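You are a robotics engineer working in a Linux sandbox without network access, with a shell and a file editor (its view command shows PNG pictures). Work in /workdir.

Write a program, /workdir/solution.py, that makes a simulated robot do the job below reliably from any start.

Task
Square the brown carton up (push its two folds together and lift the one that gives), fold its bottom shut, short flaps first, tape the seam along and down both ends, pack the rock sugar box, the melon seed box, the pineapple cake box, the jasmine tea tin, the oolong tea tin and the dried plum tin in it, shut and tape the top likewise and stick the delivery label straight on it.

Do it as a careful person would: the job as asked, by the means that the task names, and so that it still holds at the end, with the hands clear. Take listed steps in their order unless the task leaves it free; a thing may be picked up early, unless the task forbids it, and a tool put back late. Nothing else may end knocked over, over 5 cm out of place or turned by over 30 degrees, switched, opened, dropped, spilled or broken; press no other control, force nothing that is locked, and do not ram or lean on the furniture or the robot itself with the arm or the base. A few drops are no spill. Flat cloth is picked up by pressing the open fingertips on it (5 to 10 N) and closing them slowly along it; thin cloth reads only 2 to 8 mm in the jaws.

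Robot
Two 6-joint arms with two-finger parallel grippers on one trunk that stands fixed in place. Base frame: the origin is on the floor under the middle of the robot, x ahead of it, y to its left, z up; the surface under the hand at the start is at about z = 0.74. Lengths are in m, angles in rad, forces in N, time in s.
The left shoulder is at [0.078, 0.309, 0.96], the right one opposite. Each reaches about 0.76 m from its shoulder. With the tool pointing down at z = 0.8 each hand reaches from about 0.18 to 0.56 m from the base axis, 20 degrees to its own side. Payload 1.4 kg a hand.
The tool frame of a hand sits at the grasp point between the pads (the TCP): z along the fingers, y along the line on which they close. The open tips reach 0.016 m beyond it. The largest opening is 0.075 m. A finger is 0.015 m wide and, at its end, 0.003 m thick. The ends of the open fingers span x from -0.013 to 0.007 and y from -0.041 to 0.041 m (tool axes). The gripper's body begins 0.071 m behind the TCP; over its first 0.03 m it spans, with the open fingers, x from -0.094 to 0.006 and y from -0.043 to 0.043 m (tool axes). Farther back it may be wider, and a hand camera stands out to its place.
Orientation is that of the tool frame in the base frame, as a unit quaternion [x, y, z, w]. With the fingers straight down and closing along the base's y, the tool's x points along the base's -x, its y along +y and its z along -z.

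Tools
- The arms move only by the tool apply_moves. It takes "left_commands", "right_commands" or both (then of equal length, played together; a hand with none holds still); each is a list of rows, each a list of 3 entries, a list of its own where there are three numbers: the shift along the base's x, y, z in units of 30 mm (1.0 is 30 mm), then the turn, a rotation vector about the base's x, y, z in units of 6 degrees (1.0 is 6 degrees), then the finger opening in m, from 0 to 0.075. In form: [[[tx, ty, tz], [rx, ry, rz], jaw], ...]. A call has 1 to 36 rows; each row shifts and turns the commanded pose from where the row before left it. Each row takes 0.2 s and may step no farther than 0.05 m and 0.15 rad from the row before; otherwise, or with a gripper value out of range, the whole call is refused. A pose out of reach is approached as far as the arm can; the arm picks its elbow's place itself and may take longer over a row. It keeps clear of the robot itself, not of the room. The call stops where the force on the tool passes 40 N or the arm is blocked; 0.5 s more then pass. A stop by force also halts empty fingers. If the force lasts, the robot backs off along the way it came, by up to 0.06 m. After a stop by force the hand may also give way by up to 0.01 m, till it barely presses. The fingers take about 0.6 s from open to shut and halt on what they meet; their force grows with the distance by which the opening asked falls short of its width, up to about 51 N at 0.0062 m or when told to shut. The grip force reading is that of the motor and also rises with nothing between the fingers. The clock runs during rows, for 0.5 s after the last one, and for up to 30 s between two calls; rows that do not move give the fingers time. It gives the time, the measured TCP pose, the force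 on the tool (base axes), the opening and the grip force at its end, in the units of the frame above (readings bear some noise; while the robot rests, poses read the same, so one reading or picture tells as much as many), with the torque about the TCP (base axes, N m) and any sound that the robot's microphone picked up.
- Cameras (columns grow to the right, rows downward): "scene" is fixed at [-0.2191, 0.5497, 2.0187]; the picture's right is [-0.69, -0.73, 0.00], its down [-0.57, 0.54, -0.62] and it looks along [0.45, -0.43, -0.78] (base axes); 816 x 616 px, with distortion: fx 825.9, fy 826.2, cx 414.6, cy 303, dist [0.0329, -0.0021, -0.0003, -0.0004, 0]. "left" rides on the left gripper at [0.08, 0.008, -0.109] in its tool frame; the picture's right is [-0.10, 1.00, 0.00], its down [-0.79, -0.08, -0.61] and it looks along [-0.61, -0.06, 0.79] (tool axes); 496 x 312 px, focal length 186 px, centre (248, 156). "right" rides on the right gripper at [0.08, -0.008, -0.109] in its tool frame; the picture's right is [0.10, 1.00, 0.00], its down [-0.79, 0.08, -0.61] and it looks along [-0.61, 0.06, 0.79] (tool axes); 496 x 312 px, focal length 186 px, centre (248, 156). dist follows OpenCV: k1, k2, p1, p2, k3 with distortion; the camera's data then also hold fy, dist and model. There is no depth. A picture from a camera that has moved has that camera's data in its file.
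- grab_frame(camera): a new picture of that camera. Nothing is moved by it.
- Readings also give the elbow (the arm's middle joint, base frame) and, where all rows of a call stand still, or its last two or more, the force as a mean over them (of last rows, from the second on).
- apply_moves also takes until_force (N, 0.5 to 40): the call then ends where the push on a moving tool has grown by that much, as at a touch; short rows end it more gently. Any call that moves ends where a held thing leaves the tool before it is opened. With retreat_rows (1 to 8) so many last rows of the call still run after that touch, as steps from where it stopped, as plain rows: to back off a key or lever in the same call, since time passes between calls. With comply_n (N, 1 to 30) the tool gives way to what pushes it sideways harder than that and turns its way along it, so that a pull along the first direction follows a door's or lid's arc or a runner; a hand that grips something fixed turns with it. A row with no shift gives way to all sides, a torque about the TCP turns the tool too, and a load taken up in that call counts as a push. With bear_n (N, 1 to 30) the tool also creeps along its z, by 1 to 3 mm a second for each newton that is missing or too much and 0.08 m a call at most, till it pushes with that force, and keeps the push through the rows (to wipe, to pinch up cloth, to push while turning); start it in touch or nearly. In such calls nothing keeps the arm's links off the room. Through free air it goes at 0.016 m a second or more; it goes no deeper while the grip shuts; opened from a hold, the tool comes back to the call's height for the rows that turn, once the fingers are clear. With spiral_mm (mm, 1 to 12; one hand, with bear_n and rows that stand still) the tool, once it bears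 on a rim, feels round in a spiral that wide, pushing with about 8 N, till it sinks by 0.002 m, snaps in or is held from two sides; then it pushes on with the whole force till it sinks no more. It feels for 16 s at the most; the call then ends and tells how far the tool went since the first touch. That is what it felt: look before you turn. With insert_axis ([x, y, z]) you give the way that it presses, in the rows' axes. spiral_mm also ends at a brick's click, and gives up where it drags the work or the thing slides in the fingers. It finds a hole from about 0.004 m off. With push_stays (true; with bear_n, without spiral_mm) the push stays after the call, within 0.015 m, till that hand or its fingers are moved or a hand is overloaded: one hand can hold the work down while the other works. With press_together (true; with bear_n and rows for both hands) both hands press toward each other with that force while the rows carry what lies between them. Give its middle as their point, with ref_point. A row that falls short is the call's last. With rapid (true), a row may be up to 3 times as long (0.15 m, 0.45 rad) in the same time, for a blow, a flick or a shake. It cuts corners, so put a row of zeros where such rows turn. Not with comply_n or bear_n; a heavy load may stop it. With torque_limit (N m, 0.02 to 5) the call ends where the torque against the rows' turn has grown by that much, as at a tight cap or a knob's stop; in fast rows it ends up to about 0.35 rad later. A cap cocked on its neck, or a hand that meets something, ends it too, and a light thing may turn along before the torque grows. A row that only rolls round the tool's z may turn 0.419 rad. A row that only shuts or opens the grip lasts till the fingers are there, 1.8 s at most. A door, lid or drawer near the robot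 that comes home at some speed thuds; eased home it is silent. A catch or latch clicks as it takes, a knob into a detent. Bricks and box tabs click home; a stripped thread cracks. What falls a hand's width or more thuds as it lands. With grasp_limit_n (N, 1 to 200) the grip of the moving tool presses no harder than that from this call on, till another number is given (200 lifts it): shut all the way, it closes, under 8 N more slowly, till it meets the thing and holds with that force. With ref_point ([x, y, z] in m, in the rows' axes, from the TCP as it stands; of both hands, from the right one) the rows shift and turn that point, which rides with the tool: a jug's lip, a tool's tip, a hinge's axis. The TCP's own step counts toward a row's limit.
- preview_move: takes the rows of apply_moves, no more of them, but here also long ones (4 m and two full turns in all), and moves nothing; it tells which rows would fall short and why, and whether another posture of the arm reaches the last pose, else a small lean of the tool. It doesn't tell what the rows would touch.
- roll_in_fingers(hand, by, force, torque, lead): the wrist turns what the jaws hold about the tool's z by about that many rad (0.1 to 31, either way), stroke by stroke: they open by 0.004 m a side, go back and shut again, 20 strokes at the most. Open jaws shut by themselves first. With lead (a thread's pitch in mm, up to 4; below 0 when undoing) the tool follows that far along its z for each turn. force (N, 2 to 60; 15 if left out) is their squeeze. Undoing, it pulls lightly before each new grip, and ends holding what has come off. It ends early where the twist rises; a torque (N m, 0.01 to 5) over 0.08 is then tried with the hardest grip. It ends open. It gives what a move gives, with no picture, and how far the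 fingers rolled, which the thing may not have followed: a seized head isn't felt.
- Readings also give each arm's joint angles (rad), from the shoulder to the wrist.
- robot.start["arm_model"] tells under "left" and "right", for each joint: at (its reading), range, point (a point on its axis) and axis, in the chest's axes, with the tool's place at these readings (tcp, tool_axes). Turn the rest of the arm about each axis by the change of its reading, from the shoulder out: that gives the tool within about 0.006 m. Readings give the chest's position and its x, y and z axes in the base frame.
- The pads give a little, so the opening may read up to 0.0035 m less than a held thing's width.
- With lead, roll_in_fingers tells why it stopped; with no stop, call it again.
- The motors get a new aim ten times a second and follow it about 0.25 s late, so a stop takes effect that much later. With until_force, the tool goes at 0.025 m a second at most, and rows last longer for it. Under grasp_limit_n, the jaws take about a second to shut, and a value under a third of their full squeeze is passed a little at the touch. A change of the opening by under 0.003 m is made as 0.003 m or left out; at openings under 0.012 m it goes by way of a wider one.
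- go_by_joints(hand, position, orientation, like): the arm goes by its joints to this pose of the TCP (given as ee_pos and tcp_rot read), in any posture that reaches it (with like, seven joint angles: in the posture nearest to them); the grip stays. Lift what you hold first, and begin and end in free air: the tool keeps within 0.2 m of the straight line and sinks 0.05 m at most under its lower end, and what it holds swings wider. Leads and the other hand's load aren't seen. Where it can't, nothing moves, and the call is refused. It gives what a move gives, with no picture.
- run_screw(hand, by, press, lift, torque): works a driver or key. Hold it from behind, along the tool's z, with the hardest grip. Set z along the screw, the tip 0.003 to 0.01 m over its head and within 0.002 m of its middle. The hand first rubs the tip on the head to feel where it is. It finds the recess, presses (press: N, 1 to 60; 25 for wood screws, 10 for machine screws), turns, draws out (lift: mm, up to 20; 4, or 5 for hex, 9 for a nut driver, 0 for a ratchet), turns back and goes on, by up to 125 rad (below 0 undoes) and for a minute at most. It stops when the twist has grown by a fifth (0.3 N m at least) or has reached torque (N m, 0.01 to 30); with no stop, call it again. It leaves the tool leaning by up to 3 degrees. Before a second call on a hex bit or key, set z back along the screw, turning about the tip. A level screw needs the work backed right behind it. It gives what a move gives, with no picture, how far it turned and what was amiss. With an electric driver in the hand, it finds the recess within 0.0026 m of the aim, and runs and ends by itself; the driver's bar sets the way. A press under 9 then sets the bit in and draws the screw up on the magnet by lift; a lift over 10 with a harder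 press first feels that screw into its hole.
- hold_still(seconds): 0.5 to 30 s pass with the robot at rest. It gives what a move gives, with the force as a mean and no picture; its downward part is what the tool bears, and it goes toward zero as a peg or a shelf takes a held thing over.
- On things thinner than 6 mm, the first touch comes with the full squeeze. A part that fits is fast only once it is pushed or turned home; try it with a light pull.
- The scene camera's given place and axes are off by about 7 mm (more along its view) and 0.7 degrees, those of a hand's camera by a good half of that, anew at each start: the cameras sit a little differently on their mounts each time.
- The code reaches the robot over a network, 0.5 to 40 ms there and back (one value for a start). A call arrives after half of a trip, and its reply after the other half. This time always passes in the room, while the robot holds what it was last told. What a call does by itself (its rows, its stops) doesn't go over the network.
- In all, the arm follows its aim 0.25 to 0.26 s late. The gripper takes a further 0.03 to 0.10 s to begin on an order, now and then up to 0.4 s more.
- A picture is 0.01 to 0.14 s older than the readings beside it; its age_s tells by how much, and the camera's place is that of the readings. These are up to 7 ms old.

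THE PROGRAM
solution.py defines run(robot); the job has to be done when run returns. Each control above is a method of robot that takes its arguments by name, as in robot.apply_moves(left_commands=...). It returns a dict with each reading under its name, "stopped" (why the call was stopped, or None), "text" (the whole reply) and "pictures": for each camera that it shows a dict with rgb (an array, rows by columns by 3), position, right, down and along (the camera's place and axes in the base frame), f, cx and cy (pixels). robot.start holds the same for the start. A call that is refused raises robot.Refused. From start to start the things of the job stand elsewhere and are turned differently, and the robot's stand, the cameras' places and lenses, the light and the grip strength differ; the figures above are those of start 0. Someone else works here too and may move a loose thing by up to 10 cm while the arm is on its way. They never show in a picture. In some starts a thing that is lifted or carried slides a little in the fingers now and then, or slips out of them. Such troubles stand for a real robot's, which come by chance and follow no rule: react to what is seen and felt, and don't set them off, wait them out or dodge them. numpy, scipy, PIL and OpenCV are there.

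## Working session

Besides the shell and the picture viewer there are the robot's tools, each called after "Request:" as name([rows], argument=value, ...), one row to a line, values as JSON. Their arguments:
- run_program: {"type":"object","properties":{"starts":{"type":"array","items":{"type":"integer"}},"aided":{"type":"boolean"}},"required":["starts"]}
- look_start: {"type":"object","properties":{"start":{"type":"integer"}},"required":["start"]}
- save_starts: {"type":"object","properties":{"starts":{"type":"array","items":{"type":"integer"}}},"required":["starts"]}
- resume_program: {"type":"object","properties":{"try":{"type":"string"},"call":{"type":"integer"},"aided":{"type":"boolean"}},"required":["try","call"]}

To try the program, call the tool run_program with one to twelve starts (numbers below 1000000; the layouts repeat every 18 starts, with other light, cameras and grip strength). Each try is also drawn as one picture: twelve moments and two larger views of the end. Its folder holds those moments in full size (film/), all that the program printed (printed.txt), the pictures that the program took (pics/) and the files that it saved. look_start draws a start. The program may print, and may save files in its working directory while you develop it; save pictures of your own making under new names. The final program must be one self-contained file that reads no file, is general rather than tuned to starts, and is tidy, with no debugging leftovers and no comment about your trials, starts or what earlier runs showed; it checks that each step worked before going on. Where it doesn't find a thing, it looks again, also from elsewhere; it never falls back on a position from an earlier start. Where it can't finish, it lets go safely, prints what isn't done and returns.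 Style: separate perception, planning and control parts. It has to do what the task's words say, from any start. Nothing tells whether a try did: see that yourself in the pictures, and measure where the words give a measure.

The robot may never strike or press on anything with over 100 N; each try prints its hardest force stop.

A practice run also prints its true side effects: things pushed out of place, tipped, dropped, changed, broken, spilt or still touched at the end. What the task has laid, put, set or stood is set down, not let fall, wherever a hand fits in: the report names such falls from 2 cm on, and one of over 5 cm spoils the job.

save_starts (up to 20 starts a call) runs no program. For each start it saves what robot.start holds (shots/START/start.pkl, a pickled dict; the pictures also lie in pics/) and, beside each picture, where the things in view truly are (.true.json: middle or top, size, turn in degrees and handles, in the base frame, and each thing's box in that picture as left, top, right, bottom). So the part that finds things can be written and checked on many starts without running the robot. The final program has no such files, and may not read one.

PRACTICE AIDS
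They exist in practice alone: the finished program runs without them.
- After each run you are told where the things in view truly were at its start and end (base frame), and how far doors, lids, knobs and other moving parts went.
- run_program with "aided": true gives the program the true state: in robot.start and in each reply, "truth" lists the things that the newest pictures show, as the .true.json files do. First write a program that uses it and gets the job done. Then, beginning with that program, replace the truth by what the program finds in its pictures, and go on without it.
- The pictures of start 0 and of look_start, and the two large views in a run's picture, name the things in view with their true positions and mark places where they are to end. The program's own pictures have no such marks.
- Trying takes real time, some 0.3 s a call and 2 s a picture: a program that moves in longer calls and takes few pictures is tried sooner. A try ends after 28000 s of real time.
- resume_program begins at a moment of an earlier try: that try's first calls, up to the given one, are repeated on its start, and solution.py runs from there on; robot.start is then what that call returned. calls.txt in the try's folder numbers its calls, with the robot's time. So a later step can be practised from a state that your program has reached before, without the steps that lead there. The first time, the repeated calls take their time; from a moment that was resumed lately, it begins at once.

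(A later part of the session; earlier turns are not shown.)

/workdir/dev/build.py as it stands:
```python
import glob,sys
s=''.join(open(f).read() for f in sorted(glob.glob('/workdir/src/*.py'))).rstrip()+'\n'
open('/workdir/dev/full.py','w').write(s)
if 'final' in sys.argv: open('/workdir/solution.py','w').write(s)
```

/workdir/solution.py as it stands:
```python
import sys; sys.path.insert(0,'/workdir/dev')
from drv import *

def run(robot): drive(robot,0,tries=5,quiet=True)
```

View /workdir/runs/120_start76/film.png

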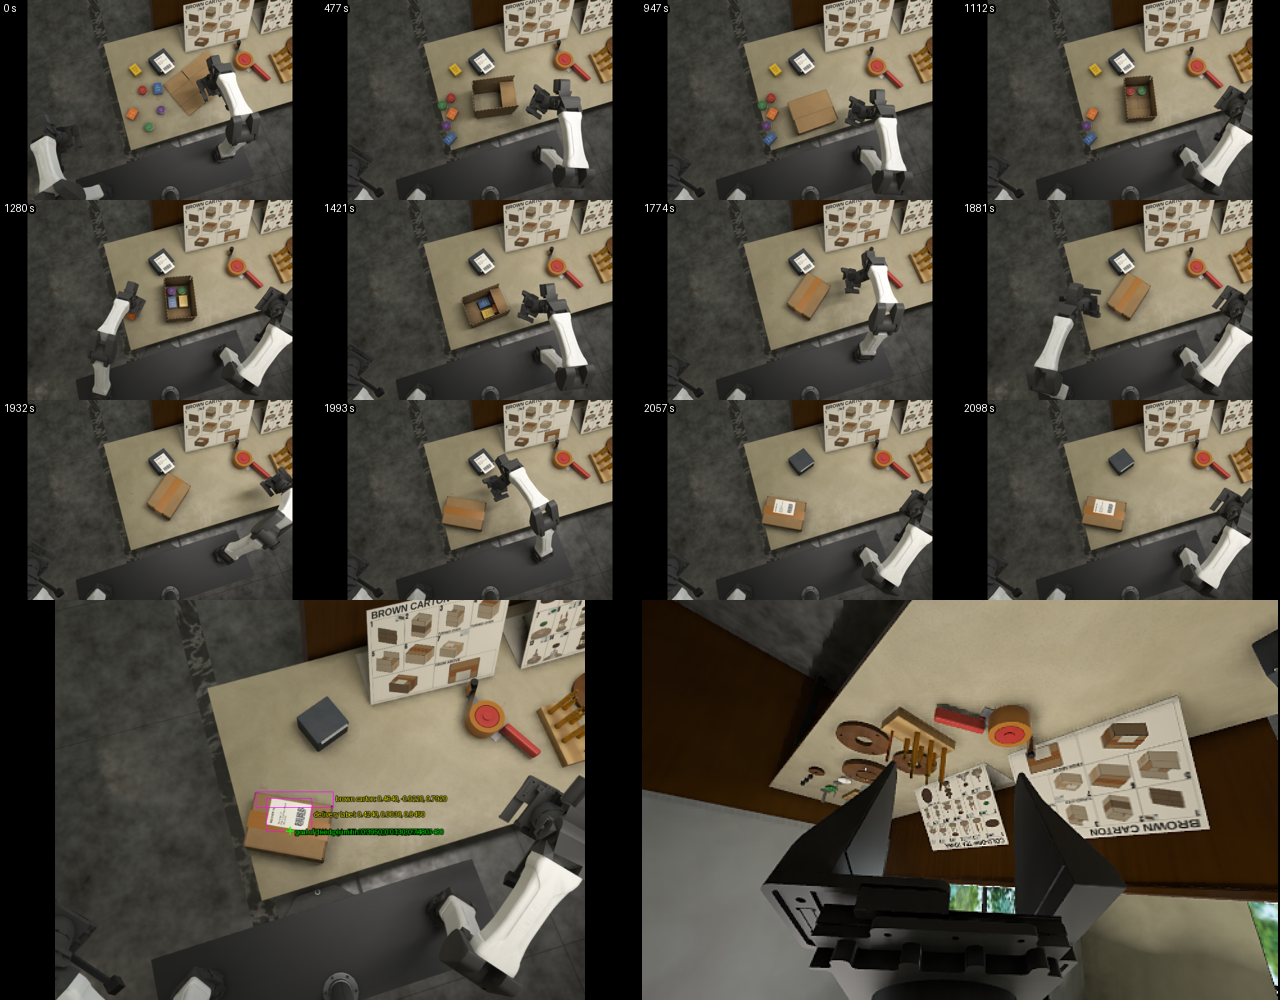

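```bash
cd /workdir; wc -l src/*; cat dev/go.sh; cat dev/o.sh
```

```text
   125 src/a_geometry.py
   201 src/b_arm.py
   288 src/c_things.py
   294 src/d_vision.py
   353 src/d_wfind.py
   212 src/e_travel.py
   157 src/f0_plan.py
   227 src/f1_carton.py
   104 src/f2_flaps.py
   193 src/f3_tape.py
   163 src/f5_goods.py
    68 src/f6_label.py
   226 src/g_control.py
   264 src/h_work.py
    91 src/h_work2.py
   159 src/i_setup.py
    35 src/j_pack.py
    90 src/k_job.py
  3250 total
#!/bin/bash
# go.sh "python args of drive"  -> writes solution.py
cd /workdir; python3 dev/build.py
cat > solution.py <<F
import sys; sys.path.insert(0,'/workdir/dev')
from drv import *
$2
def run(robot): drive(robot,$1)
F
python3 -c "import solution"
#!/bin/bash
# o.sh : run python from stdin with the dry harness
cd /workdir/dev; export OMP_NUM_THREADS=1
{ echo "from dry import *"; cat; } | python3 -
```

```bash
cd /workdir; cat src/k_job.py; cat dev/drv.py
```

```text
# ======================================================================================
# The job: the label, and the whole
# ======================================================================================

class Job(Packing):
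    def label_planner(self):
        """A planner that keeps the carton off the label, but lets the fingers come near it."""
        planner, feeder = self.planner(), self.things['feeder']
        planner.blocks = blocks_of([*self.others('carton', 'feeder'), replace(feeder, loaded=False)]) + self.fixtures
        return planner

    def place_for_label(self):
        """Put the carton where the label can be laid on it; returns the hand and its roll that take the label there."""
        feeder = self.things['feeder']
        for least, hand, roll in itertools.product((0.25, 0.0), (RIGHT, LEFT), (-90, 90)):
            def work(carton):
                return [(taking_label(feeder, hand, roll), carton), (laying_label(carton, feeder, hand, roll), carton)]

            if self.planner('feeder', 'carton').choose(taking_label(feeder, hand, roll), feeder, least + 0.05)[0]:
                with contextlib.suppress(NoRoom):
                    self.make_room(work, (vec(0.39, -0.1 - 0.12 * SIDE[hand], TABLE), -90 + 28 * SIDE[hand], 28), 0.5,
                                   self.label_planner, least)
                    return hand, roll
        raise Trouble('no way to bring the label to the carton')

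    def lay_label(self):
        self.find('feeder', RIGHT)
        self.park()
        hand, roll = self.place_for_label()
        feeder = self.find('feeder', hand)
        self.park()
        taking, laying = (self.label_planner().choose(ways, self.carton, -0.2)[0] for ways in (
            taking_label(feeder, hand, roll), laying_label(self.carton, feeder, hand, roll)))
        if taking is None or laying is None:
            raise Trouble('no way to lay the label')
        self.perform(taking)
        self.things['feeder'] = replace(feeder, loaded=False)
        self.perform(laying[:1])
        if (colour_share(self.eyes.look(SCENE), feeder.label().top_spots(), 'white', self.others()) or 0) > 0.7:
            raise Trouble('the label is still on the feeder')
        self.perform(laying[1:])

    def see_label(self):
        views = []
        for view in self.views_of(self.carton.tape_spots()[0][0]):
            views.append(view)
            label = find_label(self.carton, views)
            if label is not None:
                return label
        raise Trouble('the label is not to be seen on the carton')

    def stick_label(self):
        feeder = self.things['feeder']
        if feeder.loaded or self.is_there(feeder.label()):
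            self.things['feeder'] = replace(feeder, loaded=True)
            self.lay_label()
        self.manoeuvre(smoothing(self.see_label()), 'rub the label down')
        carton = self.inspect()
        label = self.see_label()
        over = np.abs((label.solids()[0].block().corners() - carton.place) @ carton.axes()).max(axis=0)
        if abs(wrap(label.yaw - carton.yaw, 180)) > 8 or over[0] > HALF_LENGTH + 0.005 or over[1] > HALF_WIDTH + 0.005:
            print('The label does not lie quite straight on the top.')

    def let_go(self):
        """Lay down what is held, draw both hands back and park them, as far as that can be done."""
        for step in (self.free_hands, self.free_hands, *(functools.partial(self.park, hand) for hand in SIDE)):
            with contextlib.suppress(Trouble):
                step()


def run(robot):
    job = Job(robot)
    steps = [('find the things', job.survey),
             ('square the carton up', job.square_up),
             ('stand it bottom up', job.stand_up),
             ('fold the short bottom flaps', job.fold_short_flaps),
             ('shut and tape the bottom', job.tape),
             ('turn the carton over', job.turn_over),
             ('pack the goods', job.pack),
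             ('fold the short top flaps', job.fold_short_flaps),
             ('shut and tape the top', job.tape),
             ('put the tape gun back', job.put_gun_home),
             ('stick the label on', job.stick_label)]
    for done, (_, step) in enumerate(steps):
        try:
            job.attempt(step)
        except Trouble as trouble:
            print(f'Stopped: {trouble}. Not done: ' + ', '.join(what for what, _ in steps[done:]) + '.')
            break
    job.let_go()
"""drive the job's steps with checkpoints"""
from h import *
from cal import errs
def tstate(w):
    t=w.arms.robot.T; c=t.get('brown carton')
    if not c: return ''
    g=lambda n:t.get('brown carton '+n,{}).get('now',-1)
    return f"{np.round(np.array(c['centre'])*1e3).astype(int)} y{c['yaw']:.0f} t{c['tilt']} sh{g('left wall'):.0f} "+' '.join(e[0].upper()+''.join(f" {g(s+' '+e+' flap'):.0f}" for s in('left','right','front','back')) for e in('bottom','top'))
def belief(c):
    return f"{np.round(c.wall(NEAR)[0]*1e3).astype(int) if isinstance(c,Carton) else np.round((c.place-0.075*heading(c.yaw))*1e3).astype(int)} y{c.yaw:.0f} sh{c.shear:.0f} "+(' '.join(f'{v:.0f}' for v in c.flaps.values()) if isinstance(c,Carton) else '')
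def instrument(w,verbose):
    perform,inspect=w.perform,w.inspect
    def p(legs,name='carton'):
        at=[0,legs[0]]
        def each():
            for i,leg in enumerate(legs):
                at[:]=i,leg; yield leg
                if verbose and leg.speed and (verbose>1 or leg.after or leg.sound or leg.feels): print('  ',i,tstate(w),*[f"{h[0]} e{((w.arms.pose(h)[0]-c[-1].p)*1e3).round().astype(int)} F{w.arms.force(h).round().astype(int)}" for h,c in leg.chains.items()])
        try: perform(each(),name)
        except Trouble: i,leg=at; print('   at leg',i,'of',len(legs),tstate(w),*[((w.arms.pose(h)[0]-c[-1].p)*1e3).round() for h,c in leg.chains.items()],*[w.arms.width(h) for h in leg.chains]); raise
    def ins(*a,**k):
        c=inspect(*a,**k)
        if verbose: print('   saw',belief(c),'| true',tstate(w))
        return c
    w.perform,w.inspect=p,ins
    call=w.arms._call
    def cl(method,**k):
        r=call(method,**k)
        if 'out of reach' in r['text']: print('   short:',[l[:300] for l in r['text'].split('\n') if 'out of reach' in l])
        return r
    w.arms._call=cl
    cal=full.calibrate
    def c(shots,things,sv,touches=()):
        r=cal(shots,things,sv,touches); print('   agreed',*r[2].values(),f"scene share {Outline(r[0].view(shots[0]),solids_of(r[1].values()),3).share():.2f}")
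        if touches:
            f=lambda arm:np.round([1e3*(lowest_of_tips(*arm[h].pose(q))-TABLE) for h,q in touches],1)
            print('   touches',''.join(h[0] for h,q in touches),f(w.arms.arm),'->',f(r[0].arm),'\n   before',errs(things,w.arms.robot.T))
            pickle.dump(([replace(s,view=replace(s.view,rgb=s.view.rgb.astype(np.float16))) for s in shots],things,touches,w.arms.robot.T),open('cal.pkl','wb'))
        return r
    full.calibrate=c
def save(w,name):
    keep={k:w.__dict__.pop(k) for k in ('perform','inspect','recover')}
    import io,contextlib
    cl=w.arms.__dict__.pop('_call')
    with contextlib.redirect_stdout(io.StringIO()): wsave(w,name)
    w.arms._call=cl
    w.__dict__.update(keep)
ALL='survey square_up stand_up fold_short_flaps tape turn_over pack fold_short_flaps tape put_gun_home stick_label let_go'.split()
def where(e): return ' < '.join(f'{f.name}:{f.lineno}' for f in traceback.extract_tb(e.__traceback__)[:0:-1] if 'full' in f.filename and f.name not in ('attempt','_play','follow','_call'))
def drive(robot,steps,start=None,verbose=1,tries=1,quiet=False):
    """steps: a list, or the index in ALL to go on from. Checkpoints are named by index then."""
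    import contextlib
    if start and '{s}' in start: start=start.format(s=__import__('os').getcwd().split('start')[-1])
    w=wload(robot,start) if start else Job(Rec(robot)); watch(w); instrument(w,verbose)
    todo=[(str(i),s) for i,s in enumerate(ALL)][steps:] if isinstance(steps,int) else [((s if isinstance(s,str) else s.__name__).replace(' ','_'),s) for s in steps]
    log=open('log.txt','w',buffering=1) if quiet else sys.stdout; end='DONE'; again=[]
    recover=w.recover
    def rec():
        again.append(w.arms.robot.n); print('   recover at call',w.arms.robot.n,tstate(w)); recover()
    w.recover=rec
    with contextlib.redirect_stdout(log):
      try:
        for name,step in todo:
            t0=time.process_time()
            if isinstance(step,str): n,*a=step.split(); w.attempt(getattr(w,n),*a,tries=tries)
            else: step(w,w.arms)
            save(w,name)
            print(name,step if isinstance(step,str) else '','call',w.arms.robot.n,f'cpu {time.process_time()-t0:.0f}',errs(w.things,w.arms.robot.T) if step=='survey' else tstate(w))
      except Trouble as e: end=f'TROUBLE in {name} {e} | {where(e)} call {w.arms.robot.n}'; save(w,'trouble')
      except Exception: end=''.join(traceback.format_exc().splitlines(True)[-4:])[-500:]+f' call {w.arms.robot.n}'; save(w,'trouble')
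      finally: dump(w)
      if quiet: print(end)
    print(end,'recovered at',again)
```

```bash
cd /workdir; cat src/b_arm.py; cat src/e_travel.py
```

```text
# ======================================================================================
# Models: the arms
# ======================================================================================

LEFT, RIGHT = 'left', 'right'
SIDE = {LEFT: 1, RIGHT: -1}
OTHER = {LEFT: RIGHT, RIGHT: LEFT}
OPEN = 0.075
TIP = vec(-0.003, 0, 0.016)                 # end of the fingers, in the tool frame
GRIPPING_PITCH = 54                         # from here on the fingers press with their rubber ends
CAMERA = vec(0.08, 0, -0.109)
WRIST_TO_TCP = vec(0.044, 0, 0.1664)
UPPER_ARM, FOREARM, WRIST_LINK = 0.264, vec(0.245, 0, 0.06), 0.074
FLANGE = np.array([[0, 0, 1], [0, 1, 0], [-1, 0, 0.0]])
JOINT_MIN = vec(-2.583, -1.536, 0.035, -1.536, 0.17, -2.059)   # joint 5 is kept off its singular ends
JOINT_MAX = vec(3.019, 2.059, 3.054, 1.536, 2.97, 2.059)
STIFFNESS = vec(80, 80, 80, 10, 10, 10)     # N m per radian
HEAD = Block(vec(-0.005, 0, 1.495), vec(0.07, 0.105, 0.05), np.eye(3))
TRUNK = Block(vec(0, 0, 0.86), vec(0.15, 0.4, 0.04), np.eye(3))
MAST = Block(vec(-0.03, 0, 1.2), vec(0.03, 0.03, 0.3), np.eye(3))


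def arm_base(hand):
    return vec(0.06, 0.3 * SIDE[hand], 0.96)


def ideal_chain(hand, q, tilt=np.eye(3)):
    """Joint places, joint axes, the axes of the forearm and the pose of the tool, as the robot reckons them."""
    s = SIDE[hand]
    A1 = tilt @ from_rotvec(-s * q[0] * Z)
    A2 = A1 @ from_rotvec(q[1] * Y)
    A3 = A2 @ from_rotvec((q[2] - math.pi / 2) * Y)
    A4 = A3 @ from_rotvec(q[3] * Y)
    A5 = A4 @ from_rotvec(s * (q[4] - math.pi / 2) * Z)
    R = A5 @ from_rotvec(-s * q[5] * X) @ FLANGE
    shoulder = arm_base(hand) + 0.02 * A1[:, 0]
    elbow = shoulder + UPPER_ARM * A2[:, 2]
    bend = elbow + A3 @ FOREARM
    wrist = bend + WRIST_LINK * A4[:, 0]
    places = np.array([arm_base(hand), shoulder, elbow, bend, wrist, wrist])
    axes = np.array([-s * Z, A1[:, 1], A1[:, 1], A1[:, 1], s * A4[:, 2], -s * A5[:, 0]])
    return places, axes, A3, wrist + R @ WRIST_TO_TCP, R


def ideal_pose(hand, q):
    return ideal_chain(hand, q)[3:]


def ideal_joints(hand, p, R):
    """Joint angles for a tool pose, and how much farther the arm could stretch."""
    s = SIDE[hand]
    w = p - R @ WRIST_TO_TCP - arm_base(hand)
    swing = math.atan2(w[1], w[0])
    A = from_rotvec(swing * Z)
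    z = A.T @ R[:, 2]
    yaw = math.asin(min(1, max(-1, z[1])))
    pitch = math.atan2(-z[2], z[0])
    if pitch < -math.pi / 2:
        pitch += 2 * math.pi
    out = math.hypot(w[0], w[1]) - 0.02 - WRIST_LINK * math.cos(pitch)
    up = w[2] + WRIST_LINK * math.sin(pitch)
    span, lower = math.hypot(out, up), math.hypot(FOREARM[0], FOREARM[2])
    fold = math.acos(min(1, max(-1, (span ** 2 - UPPER_ARM ** 2 - lower ** 2) / (2 * UPPER_ARM * lower))))
    q2 = math.atan2(out, up) - math.atan2(lower * math.sin(fold), UPPER_ARM + lower * math.cos(fold))
    q3 = fold + math.atan2(FOREARM[2], FOREARM[0])
    B = (A @ from_rotvec(pitch * Y) @ from_rotvec(yaw * Z)).T @ R @ FLANGE.T
    q = vec(-s * swing, q2, q3, pitch - q2 - q3 + math.pi / 2, math.pi / 2 + s * yaw,
            -s * math.atan2(B[2, 1], B[1, 1]))
    return q, UPPER_ARM + lower - span


def joint_room(q):
    return min((q - JOINT_MIN).min(), (JOINT_MAX - q).min())


def sag(q):
    """How far the joints give under the arm's own weight without the motors reading it."""
    wrist = 1.1 * math.sin(q[1] + q[2] + q[3])
    elbow = wrist + 4.9 * math.sin(q[1] + q[2] - 0.24)
    return vec(0, 0.0014 * (elbow + 9 * math.sin(q[1])), 0.0014 * elbow, 0.0096 * wrist, 0, 0)


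FINGER_BALLS = np.array([[-0.003, 0.001, 0.012, 0.004], [-0.007, 0.003, -0.002, 0.007], [-0.003, 0.005, -0.022, 0.009],
                         [-0.025, 0.005, -0.016, 0.009], [-0.005, 0.009, -0.042, 0.011], [-0.03, 0.008, -0.038, 0.012],
                         [-0.055, 0.008, -0.037, 0.011]]
                        + [[x, 0.012, -0.06, 0.013] for x in (-0.005, -0.031, -0.057, -0.083)])
PALM_BALLS = np.array([[x, y, -0.088, 0.02] for x in (-0.076, -0.044, -0.012) for y in (-0.024, 0, 0.024)]
                      + [[-0.044, 0, -0.125, 0.034], [*CAMERA, 0.02], [0.045, 0, -0.125, 0.012],
                         [0.015, 0, -0.135, 0.012]])
TIP_BALLS, BOTH_FINGERS = 6, 2 * len(FINGER_BALLS)
CAMERA_BALL = BOTH_FINGERS + len(PALM_BALLS) - 3
FINGER_CORNERS = np.array([[x, y, 0.016] for x in (-0.013, 0.007) for y in (0, 0.003)]
                          + [[0.007, 0, -0.07], [0.007, 0.025, -0.07], [0.007, 0.025, -0.05], [-0.065, 0, -0.035],
                             [-0.065, 0.02, -0.05]])
# The outline of the open left gripper, from left to right as its camera sees it; the right one is its mirror image.
GRIPPER_EDGES = np.array([[[6.7, -57.4, -44], [4.1, -45.4, -8]], [[-14.8, -37.5, 2], [-30.7, -37.5, -22]],
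                          [[-6.8, -22, -67.7], [-6.8, -8, -67.7]], [[0.7, 8, -60.5], [0.7, 22, -60.5]],
                          [[-30.7, 37.5, -22], [-14.8, 37.5, 2]], [[4.1, 45.4, -8], [6.7, 57.4, -44]]]) / 1000


def lowest_of_tips(p, R):
    """The height of the lowest corner of the shut fingers' ends."""
    return (p + R @ TIP)[2] - np.abs(R[2, :2]) @ vec(0.01, 0.003)


def hand_balls(jaw):
    """The gripper as balls (x, y, z, radius) in the tool frame, the TIP_BALLS of the fingers' ends first."""
    finger = FINGER_BALLS + vec(0, jaw / 2, 0, 0)
    return np.vstack([np.stack([finger, finger * vec(1, -1, 1, 1)], axis=1).reshape(-1, 4), PALM_BALLS])


class Arm:
    """An arm as it truly stands, in terms of the joint angles that its motors read.

    Its errors are six joint offsets, the shift of the tool in a middling posture and the tilt of its foot.
    """

    def __init__(self, hand, errors=(0,) * 11):
        self.hand, self.offsets, self.shift, self.tilt = hand, vec(*errors[:6]), NONE, from_rotvec([*errors[9:], 0])
        middling = vec(0.38, 0.15 * SIDE[hand], 0.82)
        self.shift = middling + errors[6:9] - self.pose(ideal_joints(hand, middling, aim(0, 90))[0])[0]

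    def chain(self, q):
        places, axes, forearm, p, R = ideal_chain(self.hand, q + self.offsets + sag(q), self.tilt)
        return places + self.shift, axes, forearm, p + self.shift, R

    def pose(self, q):
        return self.chain(q)[3:]

    def joints(self, p, R):
        """Joint angles for a tool pose, and the room left to the nearest limit (below 0: out of reach)."""
        foot = arm_base(self.hand)
        q, stretch = ideal_joints(self.hand, foot + (p - self.shift - foot) @ self.tilt, self.tilt.T @ R)
        q = q - self.offsets - sag(q - self.offsets)
        return q, min(joint_room(q), 10 * stretch)

    def aims(self, waypoint, load=None):
        """The joint aims that make the soft arm hold a waypoint, and the room left to their limits."""
        q, room = self.joints(waypoint.p, waypoint.R)
        pushes = [(waypoint.force, waypoint.p if waypoint.point is None else waypoint.point)]
        if load is not None:
            pushes.append((load.weight * Z, waypoint.p + waypoint.R @ load.centre))
        elif not waypoint.force.any() and not waypoint.torque.any():
            return q, room
        places, axes = self.chain(q)[:2]
        moments = sum(np.cross(point - places, force) for force, point in pushes) + waypoint.torque
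        q = q + (axes * moments).sum(axis=1) / STIFFNESS
        return q, min(room, joint_room(q))

    def lead(self, waypoint):
        """How far the command has to lie beyond a waypoint for its force."""
        return norm(self.pose(self.aims(waypoint)[0])[0] - waypoint.p)

    def balls(self, q, jaw, load=None):
        """The gripper, what it holds and the links, as balls in the base frame."""
        (_, shoulder, elbow, bend, wrist, _), axes, forearm, p, R = self.chain(q)
        tool = hand_balls(jaw) if load is None else np.vstack([hand_balls(jaw), load.balls])
        root = elbow + FOREARM[2] * forearm[:, 2]
        links = [[*(wrist + out * SIDE[self.hand] * axes[4]), 0.033] for out in (0, 0.045, 0.077)] + [[*bend, 0.045]]
        links += [[*(root + (bend - root) * t), 0.038] for t in (0.8, 0.6, 0.4, 0.2)] + [[*(root + elbow) / 2, 0.06]]
        links += [[*(shoulder + (elbow - shoulder) * t), 0.045] for t in (0.75, 0.5, 0.25)] + [[*shoulder, 0.06]]
        return np.vstack([np.column_stack([p + tool[:, :3] @ R.T, tool[:, 3]]), links])


@dataclass
class Load:
    """What a hand holds: its weight, centre of mass and balls, in the tool frame."""
    weight: float
    centre: np.ndarray
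    balls: np.ndarray


@dataclass
class Waypoint:
    """Where the tool is to be, and the force (at a point) and torque that it is to exert there."""
    p: np.ndarray
    R: np.ndarray
    jaw: float = 0.0
    force: np.ndarray = field(default_factory=NONE.copy)
    point: np.ndarray = None
    torque: np.ndarray = field(default_factory=NONE.copy)

    def shifted(self, by, **changes):
        point = None if self.point is None else self.point + by
        return replace(self, p=self.p + by, point=point, **changes)

    def turned(self, Q, pivot, **changes):
        point = None if self.point is None else pivot + Q @ (self.point - pivot)
        return replace(self, p=pivot + Q @ (self.p - pivot), R=Q @ self.R, point=point, **changes)


def fingertip(point, R, force=NONE, jaw=0.0):
    """Waypoint that has the end of the fingers at a point."""
    return Waypoint(point - R @ TIP, R, jaw, force, point)


def pressing(point, R, push, jaw=0.0):
    """Waypoint that has the lowest corner of the fingers bear down on a point."""
    return fingertip(point + 0.01 * abs(R[2, 0]) * Z, R, -push * Z, jaw)


# ======================================================================================
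# Planning: free ways
# ======================================================================================

ROBOT_BODY = [standing_block(vec(0, 0), (0.31, 0.82, 0.9), foot=0), replace(MAST, half=MAST.half + 0.01), HEAD]
KEPT_OFF = [replace(block, half=block.half + 0.018) for block in ROBOT_BODY[:1]] + ROBOT_BODY[1:]   # nearer moves are refused
PARKED = vec(-0.55, -0.35, 1.55, 1.3, math.pi / 2, 0)
TRAVEL_MARGIN = 0.03


class Trouble(Exception):
    """A step didn't go as it should."""


def apart(balls, others):
    return (np.linalg.norm(balls[:, None, :3] - others[:, :3], axis=-1) - balls[:, 3:] - others[:, 3]).min()


def allowed(balls, others):
    """How far a commanded posture is from being refused for coming near the robot's trunk or its other arm."""
    balls = balls[:-4]
    return min((KEPT_OFF[0].distance(balls[:, :3]) - balls[:, 3]).min() + 0.003, apart(balls, others) + 0.008)


class Space:
    """What one arm has to keep clear of; its fingers and its load may touch the work."""

    def __init__(self, arm, blocks, others=None, load=None, work=()):
        self.arm, self.others, self.load, self.work = arm, others, load, len(work)
        self.blocks = blocks = [*work, *blocks, *KEPT_OFF]
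        self.middles = np.array([b.middle for b in blocks])
        self.halves = np.array([b.half for b in blocks])
        self.axes = np.array([b.axes for b in blocks])
        self.rounds = np.array([[b.is_round] for b in blocks])

    def clearance(self, q, jaw, fingers=True):
        """Least distance of the arm from anything; the fingers may be left out where they are to touch."""
        balls = self.arm.balls(q, jaw, self.load)[:-4]
        points, radii = balls[:, :3], balls[:, 3]
        gaps = box_distance((points[None] - self.middles[:, None]) @ self.axes, self.halves[:, None], self.rounds) - radii
        gaps[:self.work, :BOTH_FINGERS] = gaps[:self.work, BOTH_FINGERS + len(PALM_BALLS):-9] = 1
        heights = points[:, 2] - radii - TABLE
        heights[CAMERA_BALL] += 0.01    # the camera is flatter than its ball
        least = np.vstack([gaps, heights])[:, 0 if fingers else TIP_BALLS:].min()
        least = min(least, (np.linalg.norm(points[:-3] - arm_base(self.arm.hand), axis=1) - radii[:-3]).min() - 0.082)
        return least if self.others is None else min(least, apart(balls, self.others))


def plan_travel(space, start, goal, jaw):
    """Joint postures from start to goal, with clear straight joint moves between them."""
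    arm = space.arm
    ends = [(q, space.clearance(q, jaw) - 0.003) for q in (start, goal)]

    def is_clear(q):
        needed = min(TRAVEL_MARGIN, *(c + 0.04 * np.abs(q - end).max() for end, c in ends))
        return space.clearance(q, jaw) >= needed

    def is_free(a, b):
        steps = int(np.abs((b - a) * vec(1, 1, 1, 0.6, 0.6, 0.5)).max() / 0.025) + 2
        order = sorted(range(1, steps), key=lambda i: -(i & -i))
        return all(is_clear(a + (b - a) * i / steps) for i in order)

    if is_free(start, goal):
        return [start, goal]
    nodes = [start, goal, PARKED]
    for q in (start, goal):
        p, R = arm.pose(q)
        for back, up in ((0.04, 0), (0.08, 0), (0, 0.05), (0.04, 0.05), (0, 0.11), (0.08, 0.1), (0.04, 0.18)):
            via, room = arm.joints(p - back * R[:, 2] + up * Z, R)
            if room > 0.02:
                nodes.append(via)
        nodes += [q - vec(0, lift, 0, 0, 0, 0) for lift in (0.15, 0.35, 0.7)]
    chance = np.random.default_rng(0)
    blocked, free = {(0, 1), (1, 0)}, set()
    for spread in (0.0, 0.2, 0.35, 0.6):
        for _ in range(40 if spread else 0):
            q = start + (goal - start) * chance.choice([0, 1, chance.random()]) + chance.normal(0, spread, 6)
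            nodes.append(np.clip(q - vec(0, spread, 0, 0, 0, 0), JOINT_MIN + 0.2, JOINT_MAX - 0.2))
        nodes[2:] = [q for q in nodes[2:] if is_clear(q) and arm.joints(*arm.pose(q))[1] > 0]
        for _ in range(400):
            way = shortest_way(nodes, blocked)
            if way is None:
                break
            for a, b in zip(way, way[1:]):
                if (a, b) not in free and not is_free(nodes[a], nodes[b]):
                    blocked |= {(a, b), (b, a)}
                    break
                free.add((a, b))
            else:
                return [nodes[i] for i in way]
    raise Trouble(f'no free way for the {arm.hand} arm')


def shortest_way(nodes, blocked):
    """Indices of the shortest chain from node 0 to node 1 that uses no blocked pair."""
    nodes = np.array(nodes)
    lengths = np.linalg.norm(nodes[:, None] - nodes, axis=-1) + 0.1
    queue, done = [(0.0, 0.0, [0])], set()
    while queue:
        _, cost, way = heapq.heappop(queue)
        last = way[-1]
        if last == 1:
            return way
        if last not in done:
            done.add(last)
            for i in range(len(nodes)):
                if i not in done and (last, i) not in blocked:
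                    total = cost + lengths[last, i]
                    heapq.heappush(queue, (total + lengths[i, 1], total, way + [i]))
    return None


def merit(space, waypoints, fingers=False):
    """How comfortable a chain of waypoints is, in joint room and clearance; below 0 it can't be done."""
    worst = 1.0
    for w in waypoints:
        worst = min(worst, space.arm.aims(w, space.load)[1] / 0.3)
        if worst < 0:
            break
        worst = min(worst, space.clearance(space.arm.joints(w.p, w.R)[0], w.jaw, fingers) / 0.02)
    return worst


def best_of(options, score, what):
    """The option with the highest score; the first among equals."""
    top, best = max(((score(option), option) for option in options), key=lambda pair: pair[0])
    if top < 0:
        raise Trouble(f'no way to {what}')
    return best


# ======================================================================================
# Planning: viewpoints
# ======================================================================================

SIGHT = vec(-sin(20), 0, cos(20))       # a line of sight of a hand's camera that passes clear of the fingers


def viewpoints(space, target, distances, pitches, rolls=(0,), step=30):
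    """Comfortable postures from which the hand's camera looks at a target."""
    ahead = azimuth(target - arm_base(space.arm.hand))
    for distance, pitch, roll, swing in itertools.product(distances, pitches, rolls, range(-90, 91, step)):
        R = aim(ahead + swing, pitch, roll)
        q, room = space.arm.joints(target - R @ (distance * SIGHT + CAMERA), R)
        if room > 0.12 and space.clearance(q, OPEN) > 0.025:
            yield q


def parking_posture(arm, scene, blocks):
    """A folded posture in which the arm hides least of the table from the scene camera."""
    spots = scene.project(np.array(list(itertools.product(np.arange(0.25, 0.7, 0.03), np.arange(-0.6, 0.3, 0.03), [0.8]))))

    def score(q):
        view = replace(scene, hidden=np.zeros_like(scene.hidden))
        view.hide_balls(arm.balls(q, OPEN))
        return view.is_open(spots).mean() - 0.02 * norm(q - PARKED) if Space(arm, blocks).clearance(q, OPEN) > 0.03 else -1

    return best_of((PARKED + vec(swing, -back, 0.6 * back, 0, 0, 0) for swing in (0, -0.35, -0.7)
                    for back in (0, 0.4)), score, 'park')


def watching(space, target, scene, start):
    """A near posture that looks at a target from another side than the scene camera, and leaves it in its view."""
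    to_scene = unit(scene - target)

    def score(q):
        balls = space.arm.balls(q, OPEN)
        off_line = np.linalg.norm(np.cross(balls[:, :3] - target, to_scene), axis=1) - balls[:, 3]
        p, R = space.arm.pose(q)
        return 10 * min(off_line.min(), 0.15) - max(0.5, unit(p + R @ CAMERA - target) @ to_scene) - 0.05 * norm(q - start)

    return max(viewpoints(space, target, (0.3, 0.37), (50, 70, 90), (-40, 0, 40)), key=score, default=None)


def facing_viewpoints(spaces, spots, facing, things):
    """Hands and postures from which their cameras see spots on a face, the best first."""
    target, options = spots.mean(axis=0), []
    for hand, space in spaces.items():
        for q in viewpoints(space, target, (0.26, 0.33, 0.4), (35, 55, 75, 95, 110), (-45, 0, 45)):
            p, R = space.arm.pose(q)
            eye = p + R @ CAMERA
            score = in_sight(eye, spots, facing, things).mean() * min(0.8, unit(eye - target) @ facing)
            options += [(score - 0.3 * norm(eye - target), hand, q)] * int(score > 0)
    return [option[1:] for option in sorted(options, key=lambda option: -option[0])]


def table_touches(space, table, targets):
    """Waypoints that have the shut fingers bear on bare table near the targets, each at another slant."""
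    hand = space.arm.hand
    spots = [vec(x, y, TABLE) for x in np.arange(0.24, 0.64, 0.025) for y in np.arange(-0.6, 0.4, 0.025)]
    for target, (pitch, lean) in zip(targets, ((50, 0), (75, 30), (75, -30))):
        for spot in sorted(spots, key=lambda spot: norm(spot - target))[:200]:
            touch = pressing(spot, outward(hand, spot, pitch) @ turn(X, SIDE[hand] * lean), 5)
            if table.room_at(spot)[0] > 0.04 and merit(space, [touch.shifted(up * Z) for up in (0.018, 0.06)], True) > 0.8:
                if min(block.distance(spot[None])[0] for block in space.blocks) > 0.025:
                    yield touch
                    break


def varied_viewpoints(space, targets):
    """A posture for each target, as unlike each other as can be."""
    chosen = []
    for target in targets:
        options = list(viewpoints(space, target, (0.28, 0.36, 0.45), (15, 35, 55, 75, 95), (-90, -45, 0, 45, 90)))
        if options:
            def novelty(q):
                far = norm(space.arm.pose(q)[0] - target)
                return min([norm((q - other) * vec(2, 1, 1, 1, 1, 0.7)) for other in chosen] + [2.0]) - 4 * far
            chosen.append(max(options, key=novelty))
    return chosen
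```

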